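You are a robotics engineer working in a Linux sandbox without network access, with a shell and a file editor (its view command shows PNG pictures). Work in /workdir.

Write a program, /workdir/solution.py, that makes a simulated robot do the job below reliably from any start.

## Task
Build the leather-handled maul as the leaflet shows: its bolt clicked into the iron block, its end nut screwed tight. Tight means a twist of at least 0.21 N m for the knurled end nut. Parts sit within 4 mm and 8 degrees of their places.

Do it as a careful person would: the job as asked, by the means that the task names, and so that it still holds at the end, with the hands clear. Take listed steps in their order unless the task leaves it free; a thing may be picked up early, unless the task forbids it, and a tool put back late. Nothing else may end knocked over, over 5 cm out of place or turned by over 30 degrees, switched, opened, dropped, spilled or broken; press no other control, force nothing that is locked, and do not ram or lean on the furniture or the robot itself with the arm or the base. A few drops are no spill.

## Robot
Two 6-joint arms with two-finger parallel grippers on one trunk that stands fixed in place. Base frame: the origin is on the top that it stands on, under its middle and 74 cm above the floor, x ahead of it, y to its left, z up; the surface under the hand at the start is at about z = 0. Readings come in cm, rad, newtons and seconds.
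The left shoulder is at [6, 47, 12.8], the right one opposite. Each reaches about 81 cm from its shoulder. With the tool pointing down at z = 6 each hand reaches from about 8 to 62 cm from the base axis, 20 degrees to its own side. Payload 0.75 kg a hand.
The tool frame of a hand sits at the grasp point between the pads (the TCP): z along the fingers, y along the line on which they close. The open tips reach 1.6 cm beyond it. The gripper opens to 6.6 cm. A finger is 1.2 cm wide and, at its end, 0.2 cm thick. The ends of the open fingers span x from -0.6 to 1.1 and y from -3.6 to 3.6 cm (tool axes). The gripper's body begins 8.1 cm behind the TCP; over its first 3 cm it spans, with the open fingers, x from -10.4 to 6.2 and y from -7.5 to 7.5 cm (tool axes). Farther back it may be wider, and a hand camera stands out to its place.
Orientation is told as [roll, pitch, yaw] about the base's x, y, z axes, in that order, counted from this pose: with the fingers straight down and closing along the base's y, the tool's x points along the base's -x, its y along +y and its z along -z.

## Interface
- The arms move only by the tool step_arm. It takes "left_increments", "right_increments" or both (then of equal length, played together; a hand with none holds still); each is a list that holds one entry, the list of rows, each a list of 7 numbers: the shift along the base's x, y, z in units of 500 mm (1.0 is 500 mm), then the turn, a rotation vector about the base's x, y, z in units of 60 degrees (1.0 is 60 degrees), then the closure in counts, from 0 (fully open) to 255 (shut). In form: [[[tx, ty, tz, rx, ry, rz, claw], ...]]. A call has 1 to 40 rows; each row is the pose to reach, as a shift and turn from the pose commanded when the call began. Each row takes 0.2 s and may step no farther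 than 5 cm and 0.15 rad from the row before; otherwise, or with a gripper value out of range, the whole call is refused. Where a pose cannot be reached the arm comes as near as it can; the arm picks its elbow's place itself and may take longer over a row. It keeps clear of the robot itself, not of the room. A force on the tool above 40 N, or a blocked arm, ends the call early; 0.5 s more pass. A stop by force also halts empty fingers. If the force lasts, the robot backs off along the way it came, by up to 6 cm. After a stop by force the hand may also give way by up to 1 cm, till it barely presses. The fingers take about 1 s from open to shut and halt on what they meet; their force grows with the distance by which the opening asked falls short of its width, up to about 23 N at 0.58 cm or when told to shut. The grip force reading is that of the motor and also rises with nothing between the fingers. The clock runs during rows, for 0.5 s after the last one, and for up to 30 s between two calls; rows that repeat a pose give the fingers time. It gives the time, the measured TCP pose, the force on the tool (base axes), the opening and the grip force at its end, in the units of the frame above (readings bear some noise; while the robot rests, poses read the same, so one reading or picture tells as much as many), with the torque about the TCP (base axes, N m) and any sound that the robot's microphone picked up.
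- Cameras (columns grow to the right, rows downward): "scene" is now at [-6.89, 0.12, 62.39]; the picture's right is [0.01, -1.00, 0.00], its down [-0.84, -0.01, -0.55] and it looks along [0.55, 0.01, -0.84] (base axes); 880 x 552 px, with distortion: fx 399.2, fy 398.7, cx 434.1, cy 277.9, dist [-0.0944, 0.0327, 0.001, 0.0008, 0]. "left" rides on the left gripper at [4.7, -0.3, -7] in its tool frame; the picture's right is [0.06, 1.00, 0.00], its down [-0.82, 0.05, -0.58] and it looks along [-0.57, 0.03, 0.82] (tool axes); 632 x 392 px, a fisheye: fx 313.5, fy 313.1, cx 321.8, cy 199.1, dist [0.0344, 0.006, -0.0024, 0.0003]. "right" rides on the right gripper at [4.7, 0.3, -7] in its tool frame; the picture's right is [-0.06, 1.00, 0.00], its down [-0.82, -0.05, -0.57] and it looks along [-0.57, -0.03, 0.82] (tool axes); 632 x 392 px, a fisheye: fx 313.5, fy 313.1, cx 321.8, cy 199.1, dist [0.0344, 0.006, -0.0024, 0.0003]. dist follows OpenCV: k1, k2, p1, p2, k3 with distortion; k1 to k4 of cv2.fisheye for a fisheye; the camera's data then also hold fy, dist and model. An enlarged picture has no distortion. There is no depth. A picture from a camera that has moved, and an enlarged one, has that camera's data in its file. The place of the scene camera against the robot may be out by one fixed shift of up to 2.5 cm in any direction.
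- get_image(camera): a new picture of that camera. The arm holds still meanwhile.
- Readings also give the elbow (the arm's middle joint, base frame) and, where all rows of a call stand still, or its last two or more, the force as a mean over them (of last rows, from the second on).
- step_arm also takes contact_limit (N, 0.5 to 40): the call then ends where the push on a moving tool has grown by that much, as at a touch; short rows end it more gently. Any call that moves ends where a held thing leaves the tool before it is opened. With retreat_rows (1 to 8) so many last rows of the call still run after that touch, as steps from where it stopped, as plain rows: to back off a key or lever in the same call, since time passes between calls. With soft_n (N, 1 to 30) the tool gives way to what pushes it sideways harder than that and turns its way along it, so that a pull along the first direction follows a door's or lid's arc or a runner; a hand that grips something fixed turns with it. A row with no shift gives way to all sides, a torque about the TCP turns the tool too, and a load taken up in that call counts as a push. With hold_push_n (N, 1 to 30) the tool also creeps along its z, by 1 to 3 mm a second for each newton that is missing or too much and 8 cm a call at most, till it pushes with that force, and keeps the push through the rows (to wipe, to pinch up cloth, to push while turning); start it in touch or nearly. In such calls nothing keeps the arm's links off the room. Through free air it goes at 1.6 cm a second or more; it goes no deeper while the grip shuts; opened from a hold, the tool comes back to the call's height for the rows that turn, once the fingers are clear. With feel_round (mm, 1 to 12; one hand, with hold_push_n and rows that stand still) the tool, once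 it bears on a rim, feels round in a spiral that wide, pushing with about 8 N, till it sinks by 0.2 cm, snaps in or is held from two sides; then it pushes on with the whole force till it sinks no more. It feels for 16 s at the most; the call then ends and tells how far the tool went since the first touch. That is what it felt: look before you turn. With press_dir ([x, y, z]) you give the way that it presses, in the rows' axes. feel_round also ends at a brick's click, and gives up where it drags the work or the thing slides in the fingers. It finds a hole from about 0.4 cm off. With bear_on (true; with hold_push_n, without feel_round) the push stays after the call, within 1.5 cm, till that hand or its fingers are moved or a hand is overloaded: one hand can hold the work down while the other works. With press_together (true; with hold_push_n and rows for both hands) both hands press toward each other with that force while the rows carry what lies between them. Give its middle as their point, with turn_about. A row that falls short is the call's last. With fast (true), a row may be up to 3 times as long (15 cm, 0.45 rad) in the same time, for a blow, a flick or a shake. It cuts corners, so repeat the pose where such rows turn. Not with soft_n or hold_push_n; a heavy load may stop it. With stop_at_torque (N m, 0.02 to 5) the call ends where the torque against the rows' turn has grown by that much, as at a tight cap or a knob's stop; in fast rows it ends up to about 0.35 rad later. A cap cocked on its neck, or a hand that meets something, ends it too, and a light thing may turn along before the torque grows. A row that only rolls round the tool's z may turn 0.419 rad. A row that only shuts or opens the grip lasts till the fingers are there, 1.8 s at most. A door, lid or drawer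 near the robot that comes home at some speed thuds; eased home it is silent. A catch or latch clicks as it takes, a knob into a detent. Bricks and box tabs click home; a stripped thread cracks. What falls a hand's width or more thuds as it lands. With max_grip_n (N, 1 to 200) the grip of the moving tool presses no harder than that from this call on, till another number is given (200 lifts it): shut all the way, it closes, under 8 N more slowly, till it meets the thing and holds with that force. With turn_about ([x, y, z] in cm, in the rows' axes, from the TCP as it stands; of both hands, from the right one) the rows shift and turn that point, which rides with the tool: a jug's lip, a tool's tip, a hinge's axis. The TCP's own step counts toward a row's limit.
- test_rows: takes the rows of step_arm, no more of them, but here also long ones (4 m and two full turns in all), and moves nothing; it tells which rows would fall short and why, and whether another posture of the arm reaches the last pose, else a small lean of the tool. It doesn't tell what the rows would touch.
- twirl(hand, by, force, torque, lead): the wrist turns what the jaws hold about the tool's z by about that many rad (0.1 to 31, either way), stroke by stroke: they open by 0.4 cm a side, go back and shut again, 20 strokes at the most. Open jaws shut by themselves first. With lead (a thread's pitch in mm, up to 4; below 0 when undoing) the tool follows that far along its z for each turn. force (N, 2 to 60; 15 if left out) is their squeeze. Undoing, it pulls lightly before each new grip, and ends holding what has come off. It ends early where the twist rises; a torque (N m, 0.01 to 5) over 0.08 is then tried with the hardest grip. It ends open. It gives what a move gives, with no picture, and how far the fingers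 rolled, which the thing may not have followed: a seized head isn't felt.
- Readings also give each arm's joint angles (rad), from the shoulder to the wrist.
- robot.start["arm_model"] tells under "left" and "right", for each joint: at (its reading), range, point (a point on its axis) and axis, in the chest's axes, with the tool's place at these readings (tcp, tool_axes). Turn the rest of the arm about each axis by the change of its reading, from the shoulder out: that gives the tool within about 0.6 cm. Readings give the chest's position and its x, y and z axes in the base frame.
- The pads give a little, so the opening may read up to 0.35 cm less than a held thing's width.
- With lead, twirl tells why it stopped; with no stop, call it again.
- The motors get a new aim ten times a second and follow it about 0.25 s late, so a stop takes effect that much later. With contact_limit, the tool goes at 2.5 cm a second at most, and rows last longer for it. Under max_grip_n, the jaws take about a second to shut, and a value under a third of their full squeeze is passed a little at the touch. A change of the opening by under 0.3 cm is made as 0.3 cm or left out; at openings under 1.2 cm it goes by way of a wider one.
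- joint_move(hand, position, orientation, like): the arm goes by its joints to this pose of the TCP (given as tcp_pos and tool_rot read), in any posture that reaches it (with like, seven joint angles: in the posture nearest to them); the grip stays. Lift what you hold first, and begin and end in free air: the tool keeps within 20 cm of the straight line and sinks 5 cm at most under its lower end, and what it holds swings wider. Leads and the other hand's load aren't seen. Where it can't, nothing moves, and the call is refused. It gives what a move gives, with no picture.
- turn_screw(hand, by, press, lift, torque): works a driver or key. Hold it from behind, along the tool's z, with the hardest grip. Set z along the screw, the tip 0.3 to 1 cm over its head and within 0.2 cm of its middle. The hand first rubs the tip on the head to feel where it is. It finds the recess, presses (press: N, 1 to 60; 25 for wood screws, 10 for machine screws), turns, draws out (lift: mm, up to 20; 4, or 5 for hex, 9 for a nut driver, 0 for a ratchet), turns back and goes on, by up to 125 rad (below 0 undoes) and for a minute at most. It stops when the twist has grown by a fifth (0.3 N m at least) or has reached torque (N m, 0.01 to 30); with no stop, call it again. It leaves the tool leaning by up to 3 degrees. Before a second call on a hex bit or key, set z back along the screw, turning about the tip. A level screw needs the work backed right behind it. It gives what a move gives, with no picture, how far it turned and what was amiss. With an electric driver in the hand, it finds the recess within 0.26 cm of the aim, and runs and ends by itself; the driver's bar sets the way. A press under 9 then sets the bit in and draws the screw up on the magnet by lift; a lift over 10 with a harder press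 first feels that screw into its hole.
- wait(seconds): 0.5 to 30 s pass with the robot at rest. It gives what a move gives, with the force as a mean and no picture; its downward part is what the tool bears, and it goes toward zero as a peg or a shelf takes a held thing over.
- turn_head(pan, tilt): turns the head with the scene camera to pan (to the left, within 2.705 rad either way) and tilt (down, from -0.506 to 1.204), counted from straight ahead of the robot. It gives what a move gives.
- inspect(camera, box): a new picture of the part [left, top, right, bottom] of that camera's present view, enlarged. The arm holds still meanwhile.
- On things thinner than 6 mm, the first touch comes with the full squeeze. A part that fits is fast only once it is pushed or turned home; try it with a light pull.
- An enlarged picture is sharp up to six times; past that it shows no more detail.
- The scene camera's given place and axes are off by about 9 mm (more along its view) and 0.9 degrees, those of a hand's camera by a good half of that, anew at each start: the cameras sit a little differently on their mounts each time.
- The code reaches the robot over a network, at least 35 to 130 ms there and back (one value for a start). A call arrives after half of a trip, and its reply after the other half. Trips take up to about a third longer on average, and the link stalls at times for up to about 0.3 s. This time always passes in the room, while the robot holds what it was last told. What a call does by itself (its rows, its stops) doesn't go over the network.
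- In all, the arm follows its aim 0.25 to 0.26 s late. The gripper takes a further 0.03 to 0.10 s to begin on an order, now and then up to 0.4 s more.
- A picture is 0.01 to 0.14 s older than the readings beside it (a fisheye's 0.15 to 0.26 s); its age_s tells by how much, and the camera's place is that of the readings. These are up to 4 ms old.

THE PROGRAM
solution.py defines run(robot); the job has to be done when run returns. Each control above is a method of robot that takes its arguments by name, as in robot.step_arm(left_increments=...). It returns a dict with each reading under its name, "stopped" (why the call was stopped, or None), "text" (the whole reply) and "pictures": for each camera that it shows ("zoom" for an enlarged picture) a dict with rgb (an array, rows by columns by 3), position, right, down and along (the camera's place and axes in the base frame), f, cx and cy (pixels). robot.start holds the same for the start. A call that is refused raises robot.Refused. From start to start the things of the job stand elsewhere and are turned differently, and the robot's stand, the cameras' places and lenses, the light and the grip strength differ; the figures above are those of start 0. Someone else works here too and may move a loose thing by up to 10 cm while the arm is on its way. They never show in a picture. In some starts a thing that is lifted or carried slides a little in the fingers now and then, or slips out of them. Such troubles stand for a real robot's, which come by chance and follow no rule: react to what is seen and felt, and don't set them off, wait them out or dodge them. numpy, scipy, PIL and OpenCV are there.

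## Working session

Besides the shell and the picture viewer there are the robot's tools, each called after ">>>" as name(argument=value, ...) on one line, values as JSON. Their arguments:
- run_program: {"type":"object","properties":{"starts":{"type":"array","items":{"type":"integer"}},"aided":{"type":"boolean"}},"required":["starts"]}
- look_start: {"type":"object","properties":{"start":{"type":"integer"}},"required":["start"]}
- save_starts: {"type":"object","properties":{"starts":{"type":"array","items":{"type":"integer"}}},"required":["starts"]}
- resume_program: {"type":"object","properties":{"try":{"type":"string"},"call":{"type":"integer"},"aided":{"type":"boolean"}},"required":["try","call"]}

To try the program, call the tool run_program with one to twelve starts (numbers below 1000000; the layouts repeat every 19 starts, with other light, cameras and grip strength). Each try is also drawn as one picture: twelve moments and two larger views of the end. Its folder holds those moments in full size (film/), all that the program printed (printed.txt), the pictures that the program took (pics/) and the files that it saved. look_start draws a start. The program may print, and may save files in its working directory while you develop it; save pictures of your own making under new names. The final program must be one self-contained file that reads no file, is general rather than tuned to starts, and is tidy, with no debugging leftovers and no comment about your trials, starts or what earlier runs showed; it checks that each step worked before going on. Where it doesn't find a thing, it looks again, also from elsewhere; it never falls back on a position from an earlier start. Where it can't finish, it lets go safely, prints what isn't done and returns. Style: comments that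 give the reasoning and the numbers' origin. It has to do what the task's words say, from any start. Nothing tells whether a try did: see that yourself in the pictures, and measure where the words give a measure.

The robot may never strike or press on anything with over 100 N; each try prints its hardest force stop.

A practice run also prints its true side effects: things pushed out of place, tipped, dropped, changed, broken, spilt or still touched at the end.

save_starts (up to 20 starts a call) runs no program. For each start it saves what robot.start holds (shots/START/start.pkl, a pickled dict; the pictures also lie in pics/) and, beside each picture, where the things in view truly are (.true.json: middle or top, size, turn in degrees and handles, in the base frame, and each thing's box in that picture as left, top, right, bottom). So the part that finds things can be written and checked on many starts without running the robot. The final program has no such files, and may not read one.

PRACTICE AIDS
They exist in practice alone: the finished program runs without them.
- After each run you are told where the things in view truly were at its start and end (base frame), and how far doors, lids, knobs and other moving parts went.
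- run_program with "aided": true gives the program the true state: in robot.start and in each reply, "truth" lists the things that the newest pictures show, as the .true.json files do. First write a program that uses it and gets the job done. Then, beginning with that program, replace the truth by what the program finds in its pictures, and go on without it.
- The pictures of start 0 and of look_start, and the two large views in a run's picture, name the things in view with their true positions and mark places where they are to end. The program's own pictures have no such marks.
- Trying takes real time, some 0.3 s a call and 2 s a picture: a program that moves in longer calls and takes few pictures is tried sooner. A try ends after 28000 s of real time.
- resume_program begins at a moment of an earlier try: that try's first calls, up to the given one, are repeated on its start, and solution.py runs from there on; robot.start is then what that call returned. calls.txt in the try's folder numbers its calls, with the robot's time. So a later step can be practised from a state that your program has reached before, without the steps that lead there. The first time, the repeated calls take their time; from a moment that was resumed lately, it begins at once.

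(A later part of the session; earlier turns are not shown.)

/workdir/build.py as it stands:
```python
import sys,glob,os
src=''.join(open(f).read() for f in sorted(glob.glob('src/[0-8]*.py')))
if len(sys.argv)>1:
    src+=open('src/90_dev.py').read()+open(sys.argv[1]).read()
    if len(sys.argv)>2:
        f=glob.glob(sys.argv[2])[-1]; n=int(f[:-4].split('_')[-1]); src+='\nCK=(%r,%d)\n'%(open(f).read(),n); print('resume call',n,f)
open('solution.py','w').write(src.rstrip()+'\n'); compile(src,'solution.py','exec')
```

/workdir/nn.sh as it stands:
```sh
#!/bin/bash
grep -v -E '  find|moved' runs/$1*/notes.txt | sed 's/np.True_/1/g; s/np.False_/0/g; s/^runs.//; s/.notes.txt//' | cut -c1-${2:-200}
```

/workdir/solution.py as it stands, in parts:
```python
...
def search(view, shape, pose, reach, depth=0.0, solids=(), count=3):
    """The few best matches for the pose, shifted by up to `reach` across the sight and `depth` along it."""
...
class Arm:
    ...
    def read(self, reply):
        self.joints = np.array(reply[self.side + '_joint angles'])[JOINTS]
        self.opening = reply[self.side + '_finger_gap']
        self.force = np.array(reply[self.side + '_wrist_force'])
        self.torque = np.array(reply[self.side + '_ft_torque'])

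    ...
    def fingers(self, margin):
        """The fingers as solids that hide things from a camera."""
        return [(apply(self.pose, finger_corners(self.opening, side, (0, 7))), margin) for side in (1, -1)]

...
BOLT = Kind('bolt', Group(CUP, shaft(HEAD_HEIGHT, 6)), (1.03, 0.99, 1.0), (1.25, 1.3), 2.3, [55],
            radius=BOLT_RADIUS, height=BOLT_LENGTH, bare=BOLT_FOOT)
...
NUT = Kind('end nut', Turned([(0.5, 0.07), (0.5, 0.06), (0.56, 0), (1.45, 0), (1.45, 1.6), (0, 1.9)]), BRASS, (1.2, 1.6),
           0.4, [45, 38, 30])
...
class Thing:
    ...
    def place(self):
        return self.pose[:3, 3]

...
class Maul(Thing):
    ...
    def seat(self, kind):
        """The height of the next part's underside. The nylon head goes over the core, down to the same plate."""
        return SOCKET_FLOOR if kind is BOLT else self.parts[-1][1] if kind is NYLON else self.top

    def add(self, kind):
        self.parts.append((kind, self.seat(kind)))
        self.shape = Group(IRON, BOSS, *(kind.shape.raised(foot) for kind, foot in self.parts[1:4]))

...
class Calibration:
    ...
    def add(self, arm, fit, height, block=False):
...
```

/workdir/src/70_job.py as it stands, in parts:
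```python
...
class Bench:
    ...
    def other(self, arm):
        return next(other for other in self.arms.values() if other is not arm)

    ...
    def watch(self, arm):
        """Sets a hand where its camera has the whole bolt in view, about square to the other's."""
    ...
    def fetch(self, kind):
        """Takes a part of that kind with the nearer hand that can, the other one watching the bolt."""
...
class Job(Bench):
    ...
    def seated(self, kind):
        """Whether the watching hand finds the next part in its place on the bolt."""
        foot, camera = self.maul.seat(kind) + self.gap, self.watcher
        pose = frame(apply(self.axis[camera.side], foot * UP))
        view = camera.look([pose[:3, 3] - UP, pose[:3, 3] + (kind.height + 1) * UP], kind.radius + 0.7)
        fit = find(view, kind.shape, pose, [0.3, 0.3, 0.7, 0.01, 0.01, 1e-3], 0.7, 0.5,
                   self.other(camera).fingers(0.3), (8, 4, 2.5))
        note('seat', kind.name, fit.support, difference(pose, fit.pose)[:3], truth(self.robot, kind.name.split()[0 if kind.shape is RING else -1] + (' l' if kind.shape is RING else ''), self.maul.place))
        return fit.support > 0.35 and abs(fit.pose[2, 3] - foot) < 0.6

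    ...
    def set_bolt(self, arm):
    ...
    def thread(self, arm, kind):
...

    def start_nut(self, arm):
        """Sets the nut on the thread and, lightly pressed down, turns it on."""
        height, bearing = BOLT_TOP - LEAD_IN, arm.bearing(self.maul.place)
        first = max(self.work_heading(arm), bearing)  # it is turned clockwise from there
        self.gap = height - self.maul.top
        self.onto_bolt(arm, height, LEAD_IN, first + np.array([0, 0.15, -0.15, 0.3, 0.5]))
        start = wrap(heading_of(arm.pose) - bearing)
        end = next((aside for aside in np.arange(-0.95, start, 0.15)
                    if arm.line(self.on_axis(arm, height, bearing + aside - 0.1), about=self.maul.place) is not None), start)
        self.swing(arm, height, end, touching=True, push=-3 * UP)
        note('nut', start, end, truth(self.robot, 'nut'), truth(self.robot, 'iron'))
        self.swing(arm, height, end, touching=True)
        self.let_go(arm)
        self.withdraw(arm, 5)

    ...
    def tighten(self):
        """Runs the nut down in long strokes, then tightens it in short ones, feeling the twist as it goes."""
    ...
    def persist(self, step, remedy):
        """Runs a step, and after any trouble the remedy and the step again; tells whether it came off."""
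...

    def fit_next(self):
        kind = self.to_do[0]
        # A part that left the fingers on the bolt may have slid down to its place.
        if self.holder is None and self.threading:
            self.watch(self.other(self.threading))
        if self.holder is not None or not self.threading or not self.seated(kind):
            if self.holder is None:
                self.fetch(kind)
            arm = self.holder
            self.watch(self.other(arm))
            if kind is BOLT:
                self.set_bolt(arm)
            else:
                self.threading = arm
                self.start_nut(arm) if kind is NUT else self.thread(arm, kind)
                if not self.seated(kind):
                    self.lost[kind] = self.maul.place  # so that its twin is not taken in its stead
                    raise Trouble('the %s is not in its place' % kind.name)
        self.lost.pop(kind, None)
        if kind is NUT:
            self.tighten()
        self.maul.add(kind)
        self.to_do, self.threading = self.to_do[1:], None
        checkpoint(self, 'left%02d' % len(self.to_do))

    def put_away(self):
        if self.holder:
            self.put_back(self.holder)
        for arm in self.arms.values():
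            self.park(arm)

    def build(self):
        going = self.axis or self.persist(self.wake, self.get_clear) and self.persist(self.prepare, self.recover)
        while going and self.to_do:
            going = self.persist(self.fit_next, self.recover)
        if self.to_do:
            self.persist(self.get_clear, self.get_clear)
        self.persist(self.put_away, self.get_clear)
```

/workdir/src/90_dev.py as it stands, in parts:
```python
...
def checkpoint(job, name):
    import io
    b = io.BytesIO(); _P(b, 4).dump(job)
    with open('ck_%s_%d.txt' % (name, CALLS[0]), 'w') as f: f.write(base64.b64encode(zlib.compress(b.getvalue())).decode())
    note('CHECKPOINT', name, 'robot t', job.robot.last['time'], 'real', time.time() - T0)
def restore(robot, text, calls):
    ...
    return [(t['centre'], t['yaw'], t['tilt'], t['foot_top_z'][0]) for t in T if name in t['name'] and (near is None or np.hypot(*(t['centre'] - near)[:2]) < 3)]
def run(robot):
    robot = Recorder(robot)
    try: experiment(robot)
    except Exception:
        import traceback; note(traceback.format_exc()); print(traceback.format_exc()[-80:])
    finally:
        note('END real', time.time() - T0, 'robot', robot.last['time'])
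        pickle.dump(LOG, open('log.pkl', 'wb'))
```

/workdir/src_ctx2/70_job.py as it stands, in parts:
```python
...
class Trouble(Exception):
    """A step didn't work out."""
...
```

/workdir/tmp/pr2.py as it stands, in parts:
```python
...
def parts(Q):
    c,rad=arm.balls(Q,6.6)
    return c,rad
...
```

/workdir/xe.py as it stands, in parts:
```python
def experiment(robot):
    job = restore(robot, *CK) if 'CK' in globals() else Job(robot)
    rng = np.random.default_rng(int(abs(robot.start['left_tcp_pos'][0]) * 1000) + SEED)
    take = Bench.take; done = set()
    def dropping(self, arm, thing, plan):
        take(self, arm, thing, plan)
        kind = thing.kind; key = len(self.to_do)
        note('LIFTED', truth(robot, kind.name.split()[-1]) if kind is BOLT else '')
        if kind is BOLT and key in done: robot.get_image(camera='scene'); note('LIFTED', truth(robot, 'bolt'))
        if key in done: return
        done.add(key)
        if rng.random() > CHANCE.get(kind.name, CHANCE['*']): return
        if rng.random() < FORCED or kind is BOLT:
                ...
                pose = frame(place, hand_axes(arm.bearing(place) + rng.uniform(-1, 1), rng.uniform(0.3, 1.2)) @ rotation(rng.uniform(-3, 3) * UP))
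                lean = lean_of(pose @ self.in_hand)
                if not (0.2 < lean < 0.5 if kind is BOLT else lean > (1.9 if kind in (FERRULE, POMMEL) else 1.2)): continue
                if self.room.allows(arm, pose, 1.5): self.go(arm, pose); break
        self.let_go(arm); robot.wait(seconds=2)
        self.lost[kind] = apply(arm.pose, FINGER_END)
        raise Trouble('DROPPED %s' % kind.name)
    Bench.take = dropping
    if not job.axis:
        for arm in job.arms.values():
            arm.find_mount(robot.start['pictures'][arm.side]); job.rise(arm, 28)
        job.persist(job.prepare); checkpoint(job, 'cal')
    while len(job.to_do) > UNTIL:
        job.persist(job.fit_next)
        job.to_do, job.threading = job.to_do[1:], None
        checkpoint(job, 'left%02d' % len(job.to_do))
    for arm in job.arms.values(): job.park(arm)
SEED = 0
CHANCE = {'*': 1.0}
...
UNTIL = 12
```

```bash
cd /workdir && python3 - <<'EOF'
p='src/70_job.py'; s=open(p).read()
s=s.replace('''                self.start_nut(arm) if kind is NUT else self.thread(arm, kind)
''','''                (self.start_nut if kind is NUT else self.thread)(arm, kind)
''')
s=s.replace("    def start_nut(self, arm):","    def start_nut(self, arm, kind):")
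open(p,'w').write(s)
EOF
python3 - <<'EOF'
p='/workdir/src/70_job.py'; s=open(p).read()
s=s.replace("    def start_nut(self, arm, kind):","    def start_nut(self, arm):")
i=s.index("    def fit_next(self):"); j=s.index("    def put_away(self):")
s=s[:i]+'''    def put_on(self, kind):
        if self.holder is None:
            self.fetch(kind)
        arm = self.holder
        self.watch(self.other(arm))
        if kind is BOLT:
            return self.set_bolt(arm)
        self.threading = arm
        if kind is NUT:
            self.start_nut(arm)
        else:
            self.thread(arm, kind)
        if not self.seated(kind):
            self.lost[kind] = self.maul.place  # so that its twin is not taken in its stead
            raise Trouble('the %s is not in its place' % kind.name)

    def fit_next(self):
        kind = self.to_do[0]
        # A part that left the fingers on the bolt may have slid down to its place.
        if self.holder or not self.threading or not self.seated(kind):
            self.put_on(kind)
        self.lost.pop(kind, None)
        if kind is NUT:
            self.tighten()
        self.maul.add(kind)
        self.to_do, self.threading = self.to_do[1:], None
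        checkpoint(self, 'left%02d' % len(self.to_do))

'''+s[j:]
s=s.replace('''        foot, camera = self.maul.seat(kind) + self.gap, self.watcher
''','''        foot, camera = self.maul.seat(kind) + self.gap, self.other(self.threading)
        self.watch(camera)
''')
s=s.replace("self.other(camera).fingers(0.3)","self.threading.fingers(0.3)")
open(p,'w').write(s)
open('/workdir/src/80_run.py','w').write('''

def run(robot):
    job = Job(robot)
    job.build()
    if job.to_do:
        print('Not done. Still to be fitted: %s.' % ', '.join(kind.name for kind in job.to_do))
    else:
        print('The maul is built, and its nut has taken %.2f N m.' % job.twist)
''')
open('/workdir/src/00_head.py','w').write('''"""Builds the leather-handled maul of the leaflet.

The head finds the block and the parts. Each hand then looks at the block from
several sides, which tells by how much its joint readings are out. The bolt is
pressed into the block till it clicks. One hand takes each part in turn to the
bolt's tip, where its own camera and the other hand's line it up, and slides it
down; the other hand checks that it is in its place. Last, the fingertips run
the nut down and tighten it in strokes, while the wrist feels the twist.

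Things are found by fitting their outlines to the edges in enlarged pictures.
After any trouble the hands get clear, all is looked for anew, parts that have
fallen too, and the step is done again.
"""

''')
open('/workdir/build.py','w').write('''import sys,glob,os,re
src=''.join(open(f).read() for f in sorted(glob.glob('src/[0-8]*.py')))
if len(sys.argv)>1:
    src+=open('src/90_dev.py').read()+open(sys.argv[1]).read()
    if len(sys.argv)>2:
        f=glob.glob(sys.argv[2])[-1]; n=int(f[:-4].split('_')[-1]); src+='\\nCK=(%r,%d)\\n'%(open(f).read(),n); print('resume call',n,f)
else:
    src=re.sub(r'(?m)^ *(note|checkpoint)\\(.*\\n','',src)
    assert not re.search(r'\\b(note|checkpoint|truth)\\b',src)
open('solution.py','w').write(src.rstrip()+'\\n'); compile(src,'solution.py','exec')
''')
EOF
cd /workdir && python3 build.py && python3 -m pyflakes solution.py 2>&1 | head; awk 'length>120' solution.py | wc -l; wc solution.py; tail -c 300 src/70_job.py; python3 t_plan.py 0 3
```

```text
python3.13: No module named pyflakes
30
 1900 12465 99149 solution.py
lf.wake, self.get_clear) and self.persist(self.prepare, self.recover)
        while going and self.to_do:
            going = self.persist(self.fit_next, self.recover)
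        if self.to_do:
            self.persist(self.get_clear, self.get_clear)
        self.persist(self.put_away, self.get_clear)
0 bol end drop5.9 cor nyl end fer tan bla red bla tan pom end steep right 24.000000000000004 steep right 16.0 27s
3 bol end drop5.9 cor nyl (l c4.8 h-118) end fer tan bla red bla tan pom end steep left 0.0 steep left 0.0 26s
```

```bash
cd /workdir && python3 - <<'EOF'
s=open('xe.py').read()
i=s.index("    if not job.axis:"); j=s.index("SEED = 0")
s=s[:i]+'''    if not job.axis:
        job.persist(job.wake, job.get_clear); job.persist(job.prepare, job.recover)
    while len(job.to_do) > UNTIL and job.persist(job.fit_next, job.recover): pass
    if len(job.to_do) > UNTIL: print('FAILED', len(job.to_do)); job.persist(job.get_clear, job.get_clear)
    job.persist(job.put_away, job.get_clear)
'''+s[j:]
open('xe.py','w').write(s)
open('xa.py','w').write('''def experiment(robot):
    job = restore(robot, *CK) if 'CK' in globals() else Job(robot)
    job.build()
    print('left', len(job.to_do), 'twist %.2f' % job.twist)
''')
EOF
python3 build.py xa.py
```

```text
(no output)
```

>>> run_program(starts=[50,51,52,53,54,55,56,57,58,59,60,61])

```text
start 50: the program ran to its end; ended at 1042 s after 602 calls; force stops 0; side effects: none; picture: runs/026_start50/film.png
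truly, at the start (base frame, cm): iron block middle [26.7, -7.2, 1.8], turned -81.0 degrees; nylon maul head middle [30.1, 11.0, 3.2], turned -90.0 degrees; brass end plate middle [20.8, 25.5, 0.9], turned -90.0 degrees; brass end plate middle [20.8, 17.5, 0.9], turned -90.0 degrees; silver ferrule middle [20.8, 10.0, 1.2], turned -90.0 degrees; steel core weight middle [30.3, 18.0, 3.1], turned -90.0 degrees; tan leather grip ring middle [30.4, -22.9, 1.2], turned -95.0 degrees; black leather grip ring middle [21.9, -22.1, 1.2], turned -95.0 degrees; black leather grip ring middle [29.1, -36.8, 1.2], turned -95.0 degrees; red leather grip ring middle [29.8, -29.9, 1.2], turned -95.0 degrees; tan leather grip ring middle [21.3, -29.1, 1.2], turned -95.0 degrees; brass pommel middle [20.6, -36.6, 1.1], turned -95.0 degrees; long hex bolt middle [30.3, 25.5, 10.6], turned -90.0 degrees; knurled end nut middle [24.5, -42.9, 1.4], turned -95.0 degrees; leaflet middle [50.3, -14.2, 13.3], turned -91.0 degrees; grip parts tray middle [25.0, -32.4, 0.7], turned -95.0 degrees
truly, at the end (base frame, cm): iron block middle [26.7, -7.2, 1.8], turned -82.0 degrees; nylon maul head middle [26.7, -7.2, 7.3], turned -110.0 degrees; brass end plate middle [26.7, -7.2, 4.1], turned -127.0 degrees; brass end plate middle [26.7, -7.2, 10.5], turned -107.0 degrees; silver ferrule middle [26.7, -7.1, 11.7], turned -108.0 degrees; steel core weight middle [26.7, -7.1, 7.2], turned -109.0 degrees; tan leather grip ring middle [26.7, -7.1, 13.3], turned -81.0 degrees; black leather grip ring middle [26.7, -7.2, 18.1], turned -73.0 degrees; black leather grip ring middle [26.7, -7.1, 14.9], turned -157.0 degrees; red leather grip ring middle [26.8, -7.2, 16.5], turned -48.0 degrees;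 tan leather grip ring middle [26.8, -7.2, 19.7], turned -60.0 degrees; brass pommel middle [26.7, -7.2, 21.1], turned -2.0 degrees; long hex bolt middle [26.7, -7.2, 12.4], turned -82.0 degrees; knurled end nut middle [26.7, -7.2, 22.7], turned -128.0 degrees; grip parts tray middle [25.0, -32.4, 0.7], turned -95.0 degrees; head parts tray middle [25.3, 18.0, 0.9], turned -90.0 degrees
Trouble: the nylon head does not go on.
left 0 twist 0.31

start 51: the program ran to its end; ended at 909 s after 512 calls; force stops 0; side effects: none; picture: runs/026_start51/film.png
truly, at the start (base frame, cm): iron block middle [27.9, -6.2, 1.8], turned -65.0 degrees; nylon maul head middle [30.1, 11.0, 3.2], turned -90.0 degrees; brass end plate middle [20.8, 25.5, 0.9], turned -90.0 degrees; brass end plate middle [20.8, 17.5, 0.9], turned -90.0 degrees; silver ferrule middle [20.8, 10.0, 1.2], turned -90.0 degrees; steel core weight middle [30.3, 18.0, 3.1], turned -90.0 degrees; tan leather grip ring middle [29.8, -21.5, 1.2], turned -90.0 degrees; black leather grip ring middle [21.3, -21.5, 1.2], turned -90.0 degrees; black leather grip ring middle [29.8, -35.5, 1.2], turned -90.0 degrees; red leather grip ring middle [29.8, -28.5, 1.2], turned -90.0 degrees; tan leather grip ring middle [21.3, -28.5, 1.2], turned -90.0 degrees; brass pommel middle [21.3, -36.0, 1.1], turned -90.0 degrees; long hex bolt middle [30.3, 25.5, 10.6], turned -90.0 degrees; knurled end nut middle [25.8, -42.0, 1.4], turned -90.0 degrees; leaflet middle [52.1, -9.7, 13.3], turned -96.0 degrees; head parts tray middle [25.3, 18.0, 0.9], turned -90.0 degrees
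truly, at the end (base frame, cm): iron block middle [27.9, -6.2, 1.8], turned -65.0 degrees; nylon maul head middle [27.9, -6.3, 7.3], turned -112.0 degrees; brass end plate middle [27.8, -6.3, 4.1], turned -25.0 degrees; brass end plate middle [27.9, -6.3, 10.5], turned -105.0 degrees; silver ferrule middle [27.9, -6.3, 11.7], turned -112.0 degrees; steel core weight middle [27.9, -6.2, 7.2], turned -58.0 degrees; tan leather grip ring middle [27.9, -6.2, 19.7], turned -91.0 degrees; black leather grip ring middle [27.9, -6.2, 18.1], turned -102.0 degrees; black leather grip ring middle [27.9, -6.2, 14.9], turned -9.0 degrees; red leather grip ring middle [27.9, -6.3, 16.5], turned -81.0 degrees; tan leather grip ring middle [27.8, -6.2, 13.3], turned 5.0 degrees; brass pommel middle [27.9, -6.2, 21.1], turned -5.0 degrees; long hex bolt middle [27.9, -6.2, 12.4], turned -125.0 degrees; knurled end nut middle [27.9, -6.2, 22.7], turned -109.0 degrees; grip parts tray middle [25.3, -31.5, 0.7], turned -90.0 degrees; head parts tray middle [25.3, 18.0, 0.9], turned -90.0 degrees
left 0 twist 0.33

start 52: the program ran to its end; ended at 1385 s after 636 calls; force stops 0; side effects: none; picture: runs/026_start52/film.png
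truly, at the start (base frame, cm): iron block middle [32.3, -5.0, 1.8], turned 160.0 degrees; nylon maul head middle [30.9, 10.3, 3.2], turned -90.0 degrees; brass end plate middle [21.5, 24.8, 0.9], turned -90.0 degrees; brass end plate middle [21.5, 16.8, 0.9], turned -90.0 degrees; silver ferrule middle [21.6, 9.3, 1.2], turned -90.0 degrees; steel core weight middle [31.0, 17.3, 3.1], turned -90.0 degrees; tan leather grip ring middle [29.2, -22.2, 1.2], turned -91.0 degrees; black leather grip ring middle [20.7, -22.1, 1.2], turned -91.0 degrees; black leather grip ring middle [28.9, -36.2, 1.2], turned -91.0 degrees; red leather grip ring middle [29.1, -29.2, 1.2], turned -91.0 degrees; tan leather grip ring middle [20.6, -29.1, 1.2], turned -91.0 degrees; brass pommel middle [20.4, -36.6, 1.1], turned -91.0 degrees; long hex bolt middle [31.0, 24.8, 10.6], turned -90.0 degrees; knurled end nut middle [24.8, -42.6, 1.4], turned -91.0 degrees; head parts tray middle [26.0, 17.3, 0.9], turned -90.0 degrees; leaflet middle [53.0, -12.0, 13.3], turned -89.0 degrees
truly, at the end (base frame, cm): iron block middle [32.3, -5.0, 1.8], turned 159.0 degrees; nylon maul head middle [32.3, -5.0, 7.3], turned -107.0 degrees; brass end plate middle [32.3, -4.9, 10.5], turned -103.0 degrees; brass end plate middle [32.4, -4.9, 4.1], turned -23.0 degrees; silver ferrule middle [32.3, -5.0, 11.7], turned -101.0 degrees; steel core weight middle [32.3, -4.9, 7.2], turned -52.0 degrees; tan leather grip ring middle [32.4, -4.9, 13.3], turned -154.0 degrees; black leather grip ring middle [32.3, -5.0, 18.1], turned -36.0 degrees; black leather grip ring middle [32.3, -4.9, 14.9], turned -152.0 degrees; red leather grip ring middle [32.3, -4.9, 16.5], turned -148.0 degrees; tan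 leather grip ring middle [32.3, -4.9, 19.7], turned -64.0 degrees; brass pommel middle [32.3, -4.9, 21.1], turned -10.0 degrees; long hex bolt middle [32.3, -5.0, 12.4], turned -81.0 degrees; knurled end nut middle [32.3, -5.0, 22.7], turned -113.0 degrees; grip parts tray middle [24.5, -32.1, 0.7], turned -91.0 degrees; head parts tray middle [26.1, 17.3, 0.9], turned -90.0 degrees
Trouble: the end nut slipped out of the fingers.
Trouble: the end nut is out of reach.
Trouble: the end nut is not where it was.
Trouble: the end nut is not where it was.
Trouble: no end nut can be reached.
Trouble: the end nut is not where it was.
left 0 twist 0.35

start 53: the program ran to its end; ended at 970 s after 544 calls; force stops 0; side effects: none; picture: runs/026_start53/film.png
truly, at the start (base frame, cm): iron block middle [26.6, -5.8, 1.8], turned -85.0 degrees; nylon maul head middle [30.1, 11.0, 3.2], turned -90.0 degrees; brass end plate middle [20.8, 25.5, 0.9], turned -90.0 degrees; brass end plate middle [20.8, 17.5, 0.9], turned -90.0 degrees; silver ferrule middle [20.8, 10.0, 1.2], turned -90.0 degrees; steel core weight middle [30.3, 18.0, 3.1], turned -90.0 degrees; tan leather grip ring middle [30.3, -21.3, 1.2], turned -91.0 degrees; black leather grip ring middle [21.8, -21.1, 1.2], turned -91.0 degrees; black leather grip ring middle [30.0, -35.3, 1.2], turned -91.0 degrees; red leather grip ring middle [30.2, -28.3, 1.2], turned -91.0 degrees; tan leather grip ring middle [21.7, -28.1, 1.2], turned -91.0 degrees; brass pommel middle [21.5, -35.6, 1.1], turned -91.0 degrees; long hex bolt middle [30.3, 25.5, 10.6], turned -90.0 degrees; knurled end nut middle [25.9, -41.7, 1.4], turned -91.0 degrees; leaflet middle [49.2, 6.2, 13.3], turned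 -85.0 degrees; grip parts tray middle [25.6, -31.2, 0.7], turned -91.0 degrees
truly, at the end (base frame, cm): iron block middle [26.6, -5.8, 1.8], turned -85.0 degrees; nylon maul head middle [26.6, -5.9, 7.3], turned -112.0 degrees; brass end plate middle [26.6, -5.8, 4.1], turned -30.0 degrees; brass end plate middle [26.6, -5.8, 10.5], turned -105.0 degrees; silver ferrule middle [26.6, -5.8, 11.7], turned -112.0 degrees; steel core weight middle [26.6, -5.9, 7.2], turned -62.0 degrees; tan leather grip ring middle [26.6, -5.8, 13.3], turned -55.0 degrees; black leather grip ring middle [26.6, -5.8, 18.1], turned -71.0 degrees; black leather grip ring middle [26.6, -5.8, 14.9], turned 1.0 degrees; red leather grip ring middle [26.6, -5.8, 16.5], turned -57.0 degrees; tan leather grip ring middle [26.6, -5.8, 19.7], turned -64.0 degrees; brass pommel middle [26.6, -5.7, 21.1], turned -16.0 degrees; long hex bolt middle [26.6, -5.8, 12.4], turned -85.0 degrees; knurled end nut middle [26.6, -5.8, 22.7], turned -106.0 degrees; grip parts tray middle [25.6, -31.2, 0.7], turned -91.0 degrees; head parts tray middle [25.3, 18.0, 0.9], turned -90.0 degrees
left 0 twist 0.32

start 54: the program ran to its end; ended at 1073 s after 571 calls; force stops 0; side effects: none; picture: runs/026_start54/film.png
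truly, at the start (base frame, cm): iron block middle [31.8, -3.4, 1.8], turned -86.0 degrees; nylon maul head middle [35.1, 16.0, 3.2], turned -90.0 degrees; brass end plate middle [25.8, 30.5, 0.9], turned -90.0 degrees; brass end plate middle [25.8, 22.5, 0.9], turned -90.0 degrees; silver ferrule middle [25.8, 15.0, 1.2], turned -90.0 degrees; steel core weight middle [35.3, 23.0, 3.1], turned -90.0 degrees; tan leather grip ring middle [35.5, -18.0, 1.2], turned -92.0 degrees; black leather grip ring middle [27.0, -17.8, 1.2], turned -92.0 degrees; black leather grip ring middle [35.1, -32.0, 1.2], turned -92.0 degrees; red leather grip ring middle [35.3, -25.0, 1.2], turned -92.0 degrees; tan leather grip ring middle [26.8, -24.8, 1.2], turned -92.0 degrees; brass pommel middle [15.6, -34.0, 0.7], turned -72.0 degrees; long hex bolt middle [35.3, 30.5, 10.6], turned -90.0 degrees; knurled end nut middle [30.9, -38.4, 1.4], turned -92.0 degrees; head parts tray middle [30.3, 23.0, 0.9], turned -90.0 degrees; grip parts tray middle [30.7, -27.9, 0.7], turned -92.0 degrees
truly, at the end (base frame, cm): iron block middle [31.8, -3.4, 1.8], turned -86.0 degrees; nylon maul head middle [31.9, -3.5, 7.3], turned -108.0 degrees; brass end plate middle [31.9, -3.4, 4.1], turned -27.0 degrees; brass end plate middle [31.8, -3.4, 10.6], turned -45.0 degrees; silver ferrule middle [31.8, -3.5, 11.8], turned -105.0 degrees; steel core weight middle [31.8, -3.5, 7.2], turned -54.0 degrees; tan leather grip ring middle [31.9, -3.4, 13.3], turned -44.0 degrees; black leather grip ring middle [31.9, -3.4, 18.1], turned -62.0 degrees; black leather grip ring middle [31.9, -3.4, 14.9], turned -141.0 degrees; red leather grip ring middle [31.8, -3.4, 16.5], turned -46.0 degrees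; tan leather grip ring middle [31.8, -3.4, 19.7], turned -77.0 degrees; brass pommel middle [31.8, -3.4, 21.1], turned 54.0 degrees; long hex bolt middle [31.8, -3.4, 12.4], turned -26.0 degrees; knurled end nut middle [31.8, -3.4, 23.4], turned -162.0 degrees; grip parts tray middle [30.6, -27.9, 0.7], turned -92.0 degrees; head parts tray middle [30.3, 23.0, 0.9], turned -90.0 degrees
Trouble: the right arm cannot reach.
Trouble: the right arm cannot reach.
Trouble: the right arm cannot reach.
Trouble: the right arm cannot reach.
Trouble: the right arm cannot reach.
Trouble: the right arm cannot reach.
Trouble: the right arm cannot reach.
Trouble: the right arm cannot reach.
left 1 twist 0.00

start 55: the program ran to its end; ended at 954 s after 543 calls; force stops 0; side effects: none; picture: runs/026_start55/film.png
truly, at the start (base frame, cm): iron block middle [25.1, 0.1, 1.8], turned -144.0 degrees; nylon maul head middle [25.1, 16.0, 3.2], turned -90.0 degrees; brass end plate middle [15.8, 30.5, 0.9], turned -90.0 degrees; brass end plate middle [15.8, 22.5, 0.9], turned -90.0 degrees; silver ferrule middle [15.8, 15.0, 1.2], turned -90.0 degrees; steel core weight middle [25.3, 23.0, 3.1], turned -90.0 degrees; tan leather grip ring middle [25.6, -17.3, 1.2], turned -94.0 degrees; black leather grip ring middle [17.1, -16.7, 1.2], turned -94.0 degrees; black leather grip ring middle [24.6, -31.3, 1.2], turned -94.0 degrees; red leather grip ring middle [25.1, -24.3, 1.2], turned -94.0 degrees; tan leather grip ring middle [16.6, -23.7, 1.2], turned -94.0 degrees; brass pommel middle [1.5, -32.6, 0.7], turned 25.0 degrees; long hex bolt middle [25.3, 30.5, 10.6], turned -90.0 degrees; knurled end nut middle [20.2, -37.5, 1.4], turned -94.0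 degrees; leaflet middle [45.5, 6.3, 13.3], turned -89.0 degrees; head parts tray middle [20.3, 23.0, 0.9], turned -90.0 degrees
truly, at the end (base frame, cm): iron block middle [25.1, 0.1, 1.8], turned -145.0 degrees; nylon maul head middle [25.1, 0.0, 7.3], turned -106.0 degrees; brass end plate middle [25.1, 0.1, 10.6], turned 178.0 degrees; brass end plate middle [25.1, 0.1, 4.1], turned -134.0 degrees; silver ferrule middle [25.2, 0.1, 11.7], turned -99.0 degrees; steel core weight middle [25.1, 0.0, 7.2], turned -58.0 degrees; tan leather grip ring middle [25.1, 0.1, 19.7], turned -92.0 degrees; black leather grip ring middle [25.2, 0.1, 18.1], turned -107.0 degrees; black leather grip ring middle [25.2, 0.1, 14.9], turned 13.0 degrees; red leather grip ring middle [25.2, 0.1, 16.5], turned -82.0 degrees; tan leather grip ring middle [25.2, 0.1, 13.3], turned -78.0 degrees; brass pommel middle [25.2, 0.1, 21.1], turned 93.0 degrees; long hex bolt middle [25.1, 0.1, 12.4], turned -145.0 degrees; knurled end nut middle [25.1, 0.1, 22.7], turned 104.0 degrees; grip parts tray middle [20.4, -27.0, 0.7], turned -94.0 degrees; head parts tray middle [20.3, 23.0, 0.9], turned -90.0 degrees
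left 0 twist 0.29

start 56: the program ran to its end; ended at 931 s after 512 calls; force stops 0; side effects: none; picture: runs/026_start56/film.png
truly, at the start (base frame, cm): iron block middle [28.3, -0.1, 1.8], turned 100.0 degrees; nylon maul head middle [30.1, 16.0, 3.2], turned -90.0 degrees; brass end plate middle [20.8, 30.5, 0.9], turned -90.0 degrees; brass end plate middle [20.8, 22.5, 0.9], turned -90.0 degrees; silver ferrule middle [20.8, 15.0, 1.2], turned -90.0 degrees; steel core weight middle [30.3, 23.0, 3.1], turned -90.0 degrees; tan leather grip ring middle [29.8, -16.5, 1.2], turned -90.0 degrees; black leather grip ring middle [21.3, -16.5, 1.2], turned -90.0 degrees; black leather grip ring middle [29.8, -30.5, 1.2], turned -90.0 degrees; red leather grip ring middle [29.8, -23.5, 1.2], turned -90.0 degrees; tan leather grip ring middle [21.3, -23.5, 1.2], turned -90.0 degrees; brass pommel middle [9.9, -27.9, 0.7], turned 48.0 degrees; long hex bolt middle [30.3, 30.5, 10.6], turned -90.0 degrees; knurled end nut middle [25.8, -37.0, 1.4], turned -90.0 degrees; head parts tray middle [25.3, 23.0, 0.9], turned -90.0 degrees; leaflet middle [55.1, -12.1, 13.3], turned -90.0 degrees
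truly, at the end (base frame, cm): iron block middle [28.3, -0.1, 1.8], turned 99.0 degrees; nylon maul head middle [28.3, -0.2, 7.3], turned -115.0 degrees; brass end plate middle [28.2, -0.1, 10.5], turned -160.0 degrees; brass end plate middle [28.2, -0.1, 4.1], turned -46.0 degrees; silver ferrule middle [28.3, -0.1, 11.7], turned -110.0 degrees; steel core weight middle [28.3, -0.2, 7.2], turned -58.0 degrees; tan leather grip ring middle [28.3, -0.2, 19.7], turned -88.0 degrees; black leather grip ring middle [28.3, -0.2, 18.1], turned -97.0 degrees; black leather grip ring middle [28.3, -0.1, 14.9], turned -148.0 degrees; red leather grip ring middle [28.3, -0.2, 16.5], turned -81.0 degrees; tan leather grip ring middle [28.3, -0.2, 13.3], turned -91.0 degrees; brass pommel middle [28.3, -0.1, 21.1], turned 76.0 degrees; long hex bolt middle [28.3, -0.1, 12.4], turned -21.0 degrees; knurled end nut middle [28.3, -0.1, 22.7], turned -132.0 degrees; grip parts tray middle [25.3, -26.5, 0.7], turned -90.0 degrees; head parts tray middle [25.3, 23.0, 0.9], turned -90.0 degrees
left 0 twist 0.47

start 57: the program ran to its end; ended at 882 s after 504 calls; force stops 0; side effects: none; picture: runs/026_start57/film.png
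truly, at the start (base frame, cm): iron block middle [37.7, -1.2, 1.8], turned 153.0 degrees; nylon maul head middle [35.6, 14.7, 3.2], turned -91.0 degrees; brass end plate middle [26.5, 29.3, 0.9], turned -91.0 degrees; brass end plate middle [26.4, 21.3, 0.9], turned -91.0 degrees; silver ferrule middle [26.3, 13.8, 1.2], turned -91.0 degrees; steel core weight middle [35.9, 21.7, 3.1], turned -91.0 degrees; tan leather grip ring middle [34.8, -16.5, 1.2], turned -90.0 degrees; black leather grip ring middle [26.3, -16.5, 1.2], turned -90.0 degrees; black leather grip ring middle [34.8, -30.5, 1.2], turned -90.0 degrees; red leather grip ring middle [34.8, -23.5, 1.2], turned -90.0 degrees; tan leather grip ring middle [26.3, -23.5, 1.2], turned -90.0 degrees; brass pommel middle [26.3, -31.0, 1.1], turned -90.0 degrees; long hex bolt middle [36.0, 29.2, 10.6], turned -91.0 degrees; knurled end nut middle [30.8, -37.0, 1.4], turned -90.0 degrees; head parts tray middle [30.9, 21.8, 0.9], turned -91.0 degrees; leaflet middle [57.8, -4.3, 13.3], turned -90.0 degrees
truly, at the end (base frame, cm): iron block middle [37.7, -1.2, 1.8], turned 153.0 degrees; nylon maul head middle [37.8, -1.4, 7.3], turned -106.0 degrees; brass end plate middle [37.8, -1.2, 10.5], turned -141.0 degrees; brass end plate middle [37.8, -1.2, 4.1], turned -119.0 degrees; silver ferrule middle [37.8, -1.2, 11.7], turned -110.0 degrees; steel core weight middle [37.8, -1.3, 7.2], turned -48.0 degrees; tan leather grip ring middle [37.8, -1.2, 13.3], turned -53.0 degrees; black leather grip ring middle [37.8, -1.3, 18.1], turned -78.0 degrees; black leather grip ring middle [37.8, -1.2, 14.9], turned -156.0 degrees; red leather grip ring middle [37.8, -1.2, 16.5], turned -156.0 degrees; tan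 leather grip ring middle [37.8, -1.3, 19.7], turned -101.0 degrees; brass pommel middle [37.8, -1.3, 21.1], turned -82.0 degrees; long hex bolt middle [37.7, -1.2, 12.4], turned -87.0 degrees; knurled end nut middle [37.7, -1.2, 22.7], turned -71.0 degrees; grip parts tray middle [30.3, -26.5, 0.7], turned -90.0 degrees; head parts tray middle [30.9, 21.8, 0.9], turned -91.0 degrees
left 0 twist 0.43

start 58: the program ran to its end; ended at 1058 s after 578 calls; force stops 0; side effects: none; picture: runs/026_start58/film.png
truly, at the start (base frame, cm): iron block middle [38.6, -7.1, 1.8], turned -109.0 degrees; nylon maul head middle [35.1, 11.0, 3.2], turned -90.0 degrees; brass end plate middle [25.8, 25.5, 0.9], turned -90.0 degrees; brass end plate middle [25.8, 17.5, 0.9], turned -90.0 degrees; silver ferrule middle [25.8, 10.0, 1.2], turned -90.0 degrees; steel core weight middle [35.3, 18.0, 3.1], turned -90.0 degrees; tan leather grip ring middle [33.9, -21.5, 1.2], turned -90.0 degrees; black leather grip ring middle [25.4, -21.6, 1.2], turned -90.0 degrees; black leather grip ring middle [34.0, -35.5, 1.2], turned -90.0 degrees; red leather grip ring middle [33.9, -28.5, 1.2], turned -90.0 degrees; tan leather grip ring middle [25.4, -28.6, 1.2], turned -90.0 degrees; brass pommel middle [10.1, -32.5, 0.7], turned -36.0 degrees; long hex bolt middle [35.3, 25.5, 10.6], turned -90.0 degrees; knurled end nut middle [30.0, -42.0, 1.4], turned -90.0 degrees; head parts tray middle [30.3, 18.0, 0.9], turned -90.0 degrees; grip parts tray middle [29.4, -31.6, 0.7], turned -90.0 degrees
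truly, at the end (base frame, cm): iron block middle [38.6, -7.1, 1.8], turned -110.0 degrees; nylon maul head middle [38.7, -7.3, 7.3], turned -115.0 degrees; brass end plate middle [38.6, -7.2, 4.1], turned -115.0 degrees; brass end plate middle [38.6, -7.1, 10.5], turned -107.0 degrees; silver ferrule middle [38.6, -7.2, 11.7], turned -110.0 degrees; steel core weight middle [38.6, -7.2, 7.2], turned -54.0 degrees; tan leather grip ring middle [38.7, -7.2, 13.3], turned -69.0 degrees; black leather grip ring middle [38.7, -7.1, 18.1], turned -93.0 degrees; black leather grip ring middle [38.6, -7.2, 14.9], turned -162.0 degrees; red leather grip ring middle [38.7, -7.2, 16.5], turned -74.0 degrees; tan leather grip ring middle [38.7, -7.1, 19.7], turned -109.0 degrees; brass pommel middle [38.7, -7.1, 21.1], turned 35.0 degrees; long hex bolt middle [38.6, -7.1, 12.4], turned -110.0 degrees; knurled end nut middle [38.6, -7.1, 22.7], turned -105.0 degrees; grip parts tray middle [29.4, -31.5, 0.7], turned -90.0 degrees; head parts tray middle [30.3, 17.9, 0.9], turned -90.0 degrees
Trouble: the nylon head slipped out of the fingers.
left 0 twist 0.51

start 59: the program ran to its end; ended at 913 s after 514 calls; force stops 0; side effects: none; picture: runs/026_start59/film.png
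truly, at the start (base frame, cm): iron block middle [36.3, 1.4, 1.8], turned -88.0 degrees; nylon maul head middle [35.1, 16.0, 3.2], turned -90.0 degrees; brass end plate middle [25.8, 30.5, 0.9], turned -90.0 degrees; brass end plate middle [25.8, 22.5, 0.9], turned -90.0 degrees; silver ferrule middle [25.8, 15.0, 1.2], turned -90.0 degrees; steel core weight middle [35.3, 23.0, 3.1], turned -90.0 degrees; tan leather grip ring middle [34.8, -16.5, 1.2], turned -90.0 degrees; black leather grip ring middle [26.3, -16.5, 1.2], turned -90.0 degrees; black leather grip ring middle [34.8, -30.5, 1.2], turned -90.0 degrees; red leather grip ring middle [34.8, -23.5, 1.2], turned -90.0 degrees; tan leather grip ring middle [26.3, -23.5, 1.2], turned -90.0 degrees; brass pommel middle [13.3, -34.2, 0.7], turned -6.0 degrees; long hex bolt middle [35.3, 30.5, 10.6], turned -90.0 degrees; knurled end nut middle [30.8, -37.0, 1.4], turned -90.0 degrees; head parts tray middle [30.3, 23.0, 0.9], turned -90.0 degrees; grip parts tray middle [30.3, -26.5, 0.7], turned -90.0 degrees
truly, at the end (base frame, cm): iron block middle [36.3, 1.4, 1.8], turned -89.0 degrees; nylon maul head middle [36.3, 1.3, 7.3], turned -104.0 degrees; brass end plate middle [36.3, 1.4, 4.1], turned -21.0 degrees; brass end plate middle [36.2, 1.4, 10.5], turned -101.0 degrees; silver ferrule middle [36.3, 1.5, 11.7], turned -103.0 degrees; steel core weight middle [36.3, 1.4, 7.2], turned -47.0 degrees; tan leather grip ring middle [36.3, 1.4, 19.7], turned -89.0 degrees; black leather grip ring middle [36.3, 1.4, 18.1], turned -102.0 degrees; black leather grip ring middle [36.3, 1.4, 14.9], turned -164.0 degrees; red leather grip ring middle [36.3, 1.4, 16.5], turned -148.0 degrees; tan leather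 grip ring middle [36.3, 1.4, 13.3], turned -87.0 degrees; brass pommel middle [36.3, 1.4, 21.1], turned 106.0 degrees; long hex bolt middle [36.3, 1.4, 12.4], turned -89.0 degrees; knurled end nut middle [36.3, 1.4, 22.7], turned -55.0 degrees; grip parts tray middle [30.3, -26.5, 0.7], turned -90.0 degrees; head parts tray middle [30.3, 23.0, 0.9], turned -90.0 degrees
left 0 twist 0.40

start 60: the program ran to its end; ended at 1566 s after 1029 calls; force stops 0; side effects: none; picture: runs/026_start60/film.png
truly, at the start (base frame, cm): iron block middle [25.8, 4.4, 1.8], turned 18.0 degrees; nylon maul head middle [25.1, 21.0, 3.2], turned -90.0 degrees; brass end plate middle [15.8, 35.5, 0.9], turned -90.0 degrees; brass end plate middle [15.8, 27.5, 0.9], turned -90.0 degrees; silver ferrule middle [15.8, 20.0, 1.2], turned -90.0 degrees; steel core weight middle [25.3, 28.0, 3.1], turned -90.0 degrees; tan leather grip ring middle [24.8, -11.5, 1.2], turned -90.0 degrees; black leather grip ring middle [16.3, -11.5, 1.2], turned -90.0 degrees; black leather grip ring middle [24.8, -25.5, 1.2], turned -90.0 degrees; red leather grip ring middle [24.8, -18.5, 1.2], turned -90.0 degrees; tan leather grip ring middle [16.3, -18.5, 1.2], turned -90.0 degrees; brass pommel middle [5.9, -26.4, 0.7], turned 68.0 degrees; long hex bolt middle [25.3, 35.5, 10.6], turned -90.0 degrees; knurled end nut middle [20.8, -32.0, 1.4], turned -90.0 degrees; leaflet middle [47.3, 14.1, 13.3], turned -83.0 degrees; head parts tray middle [20.3, 28.0, 0.9], turned -90.0 degrees
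truly, at the end (base frame, cm): iron block middle [25.7, 4.5, 1.8], turned 16.0 degrees; nylon maul head middle [25.7, 4.4, 7.3], turned -127.0 degrees; brass end plate middle [25.8, 4.4, 10.5], turned 60.0 degrees; brass end plate middle [25.8, 4.5, 4.1], turned 153.0 degrees; silver ferrule middle [25.8, 4.4, 11.7], turned -105.0 degrees; steel core weight middle [25.8, 4.4, 7.2], turned -31.0 degrees; tan leather grip ring middle [25.8, 4.5, 19.7], turned -99.0 degrees; black leather grip ring middle [25.7, 4.5, 14.9], turned -112.0 degrees; black leather grip ring middle [25.7, 4.5, 18.1], turned -59.0 degrees; red leather grip ring middle [25.7, 4.5, 16.5], turned -75.0 degrees; tan leather grip ring middle [25.8, 4.5, 13.3], turned -102.0 degrees; brass pommel middle [25.8, 4.5, 21.1], turned 83.0 degrees; long hex bolt middle [25.7, 4.5, 12.4], turned 15.0 degrees; knurled end nut middle [25.7, 4.5, 22.7], turned 41.0 degrees; head parts tray middle [20.3, 28.0, 0.9], turned -90.0 degrees; grip parts tray middle [20.3, -21.5, 0.7], turned -90.0 degrees
Trouble: the nylon head does not go on.
Trouble: the nylon head does not go on.
Trouble: the nylon head does not go on.
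Trouble: the nylon head does not go on.
left 0 twist 0.43

start 61: the program ran to its end; ended at 960 s after 533 calls; force stops 0; side effects: none; picture: runs/026_start61/film.png
truly, at the start (base frame, cm): iron block middle [24.2, -8.3, 1.8], turned -89.0 degrees; nylon maul head middle [30.1, 11.0, 3.2], turned -90.0 degrees; brass end plate middle [20.8, 25.5, 0.9], turned -90.0 degrees; brass end plate middle [20.8, 17.5, 0.9], turned -90.0 degrees; silver ferrule middle [20.8, 10.0, 1.2], turned -90.0 degrees; steel core weight middle [30.3, 18.0, 3.1], turned -90.0 degrees; tan leather grip ring middle [29.8, -21.5, 1.2], turned -90.0 degrees; black leather grip ring middle [21.3, -21.5, 1.2], turned -90.0 degrees; black leather grip ring middle [29.8, -35.5, 1.2], turned -90.0 degrees; red leather grip ring middle [29.8, -28.5, 1.2], turned -90.0 degrees; tan leather grip ring middle [21.3, -28.5, 1.2], turned -90.0 degrees; brass pommel middle [21.3, -36.0, 1.1], turned -90.0 degrees; long hex bolt middle [30.3, 25.5, 10.6], turned -90.0 degrees; knurled end nut middle [25.8, -42.0, 1.4], turned -90.0 degrees; grip parts tray middle [25.3, -31.5, 0.7], turned -90.0 degrees; head parts tray middle [25.3, 18.0, 0.9], turned -90.0 degrees
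truly, at the end (base frame, cm): iron block middle [24.2, -8.3, 1.8], turned -90.0 degrees; nylon maul head middle [24.2, -8.4, 7.3], turned -115.0 degrees; brass end plate middle [24.3, -8.3, 10.5], turned -140.0 degrees; brass end plate middle [24.3, -8.3, 4.1], turned -31.0 degrees; silver ferrule middle [24.3, -8.3, 11.7], turned -114.0 degrees; steel core weight middle [24.2, -8.4, 7.2], turned -65.0 degrees; tan leather grip ring middle [24.3, -8.3, 19.7], turned -89.0 degrees; black leather grip ring middle [24.3, -8.3, 18.1], turned -97.0 degrees; black leather grip ring middle [24.2, -8.2, 14.9], turned -19.0 degrees; red leather grip ring middle [24.3, -8.2, 16.5], turned -81.0 degrees; tan leather grip ring middle [24.3, -8.3, 13.3], turned 8.0 degrees; brass pommel middle [24.3, -8.3, 21.1], turned -1.0 degrees; long hex bolt middle [24.2, -8.3, 12.4], turned -30.0 degrees; knurled end nut middle [24.2, -8.3, 22.7], turned 82.0 degrees; grip parts tray middle [25.3, -31.5, 0.7], turned -90.0 degrees; head parts tray middle [25.3, 18.0, 0.9], turned -90.0 degrees
left 0 twist 0.37
```

```bash
cd /workdir && cp -r src src_bak5 && ./nn.sh 026_start54 220 | sed -n '/left01/,$p' | head -70
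```

```text
[325] CHECKPOINT left01 robot t 540.0 real 1302.9
[325] plan right end nut 0.72 55.65 45.0
[327] see end nut 0.73 [ 1.21 -0.04  0.15] z 0.15 lean 1.06
[329] see end nut 0.61 [-0.12 -0.02  0.03] z 0.15 lean 1.29
[330] miss [-0.17 -0.   -0.05]
[331] took end nut [76. 45.] gap 2.75 squeeze 32.6
[334] in hand 0.63 1 [-0.17  0.09  0.11] [ 2.67 -1.03  0.16]
[336] sight [0.63 0.62 0.59 0.7 ] rel [-0.11  0.19  2.52] lean [-0.7 -2.4] yaw -21.2 hand [1.21 0.03 1.55] post [31.76 -3.19 22.75]
[339] sight [0.63 0.65 0.74 0.69] rel [0.13 0.12 0.65] lean [-0.4  0.6] yaw -21.4 hand [1.22 0.03 1.58] post [31.74 -3.21 22.73]
[342] sight [0.62 0.61 0.72 0.69] rel [0.02 0.01 0.17] lean [0.4 0.3] yaw -21.5 hand [1.21 0.03 1.61] post [31.75 -3.2  22.67]
[345] sight [0.63 0.61 0.73 0.71] rel [ 0.07  0.09 -0.13] lean [-0.7 -1.8] yaw -21.8 hand [1.2  0.03 1.65] post [31.76 -3.17 22.67]
[346] nut -0.0 -0.95 [] []
[350] seat end nut 0.77 [ 0.07 -0.01  0.05] []
[350] steep right 0.0
[353] nut seen [0.52, 0.56, 0.57] gap 0.77 [0.1  0.15 0.2 ] []
[353] TROUBLE the right arm cannot reach 
[374] survey [('iron ', 0.61, [32.2, -3.4, 0.0])]
[376] see iron block 0.53 [-0.4   0.1  -0.07] z -0.04 lean 0.43
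[378] see iron block 0.58 [ 0.04 -0.07 -0.05] z -0.09 lean 0.19
[381] seat end nut 0.76 [ 0.01 -0.05 -0.17] []
[381] steep right 0.0
[384] nut seen [0.56, 0.56, 0.56] gap 0.7 [-0.02  0.31  0.13] []
[384] TROUBLE the right arm cannot reach 
[405] survey [('iron ', 0.61, [32.1, -3.3, 0.0])]
[407] see iron block 0.54 [-0.02  0.09  0.03] z -0.05 lean 0.37
[409] see iron block 0.59 [ 0.01 -0.14 -0.06] z -0.11 lean 0.21
[412] seat end nut 0.8 [-0.04 -0.06 -0.03] []
[412] steep right 0.0
[415] nut seen [0.54, 0.57, 0.56] gap 0.7 [-0.03  0.34  0.11] []
[415] TROUBLE the right arm cannot reach 
[436] survey [('iron ', 0.6, [32.1, -3.3, 0.0])]
[438] see iron block 0.54 [0.03 0.09 0.1 ] z 0.0 lean 0.37
[440] see iron block 0.58 [-0.07 -0.08 -0.13] z -0.13 lean 0.27
[443] seat end nut 0.8 [ 0.14  0.01 -0.12] []
[443] steep right 0.0
[446] nut seen [0.54, 0.57, 0.57] gap 0.77 [-0.03  0.34  0.11] []
[446] TROUBLE the right arm cannot reach 
[467] survey [('iron ', 0.6, [32.1, -3.3, 0.0])]
[469] see iron block 0.55 [0.15 0.06 0.17] z 0.05 lean 0.36
[471] see iron block 0.57 [-0.11 -0.09 -0.13] z -0.09 lean 0.2
[474] seat end nut 0.8 [ 0.05  0.08 -0.14] []
[474] steep right 0.0
[477] nut seen [0.57, 0.57, 0.57] gap 0.7 [-0.05  0.36  0.11] []
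[477] TROUBLE the right arm cannot reach 
[498] survey [('iron ', 0.61, [32.1, -3.4, 0.0])]
[500] see iron block 0.54 [0.03 0.05 0.09] z 0.01 lean 0.25
[502] see iron block 0.57 [-0.05 -0.01 -0.03] z -0.02 lean 0.14
[505] seat end nut 0.79 [ 0.12 -0.02  0.04] []
[505] steep right 0.0
[508] nut seen [0.54, 0.57, 0.55] gap 0.7 [-0.08  0.36  0.13] []
[508] TROUBLE the right arm cannot reach 
[529] survey [('iron ', 0.61, [32.1, -3.3, 0.0])]
[531] see iron block 0.54 [-0.01  0.02 -0.06] z -0.07 lean 0.18
[533] see iron block 0.57 [-0.1   0.07 -0.02] z -0.09 lean 0.19
[536] seat end nut 0.77 [ 0.15 -0.13 -0.13] []
[536] steep right 0.0
[539] nut seen [0.54, 0.56, 0.57] gap 0.77 [0.01 0.26 0.12] []
[539] TROUBLE the right arm cannot reach 
[560] survey [('iron ', 0.61, [32.1, -3.3, 0.0])]
[562] see iron block 0.54 [0.09 0.   0.05] z -0.03 lean 0.31
[564] see iron block 0.58 [-0.05 -0.05 -0.03] z -0.06 lean 0.19
[567] seat end nut 0.75 [ 0.09 -0.1  -0.16] []
[567] steep right 0.0
[570] nut seen [0.56, 0.58, 0.57] gap 0.77 [0.02 0.31 0.09] []
[570] TROUBLE the right arm cannot reach 
[571] END real 2425.59 robot 1072.7
```

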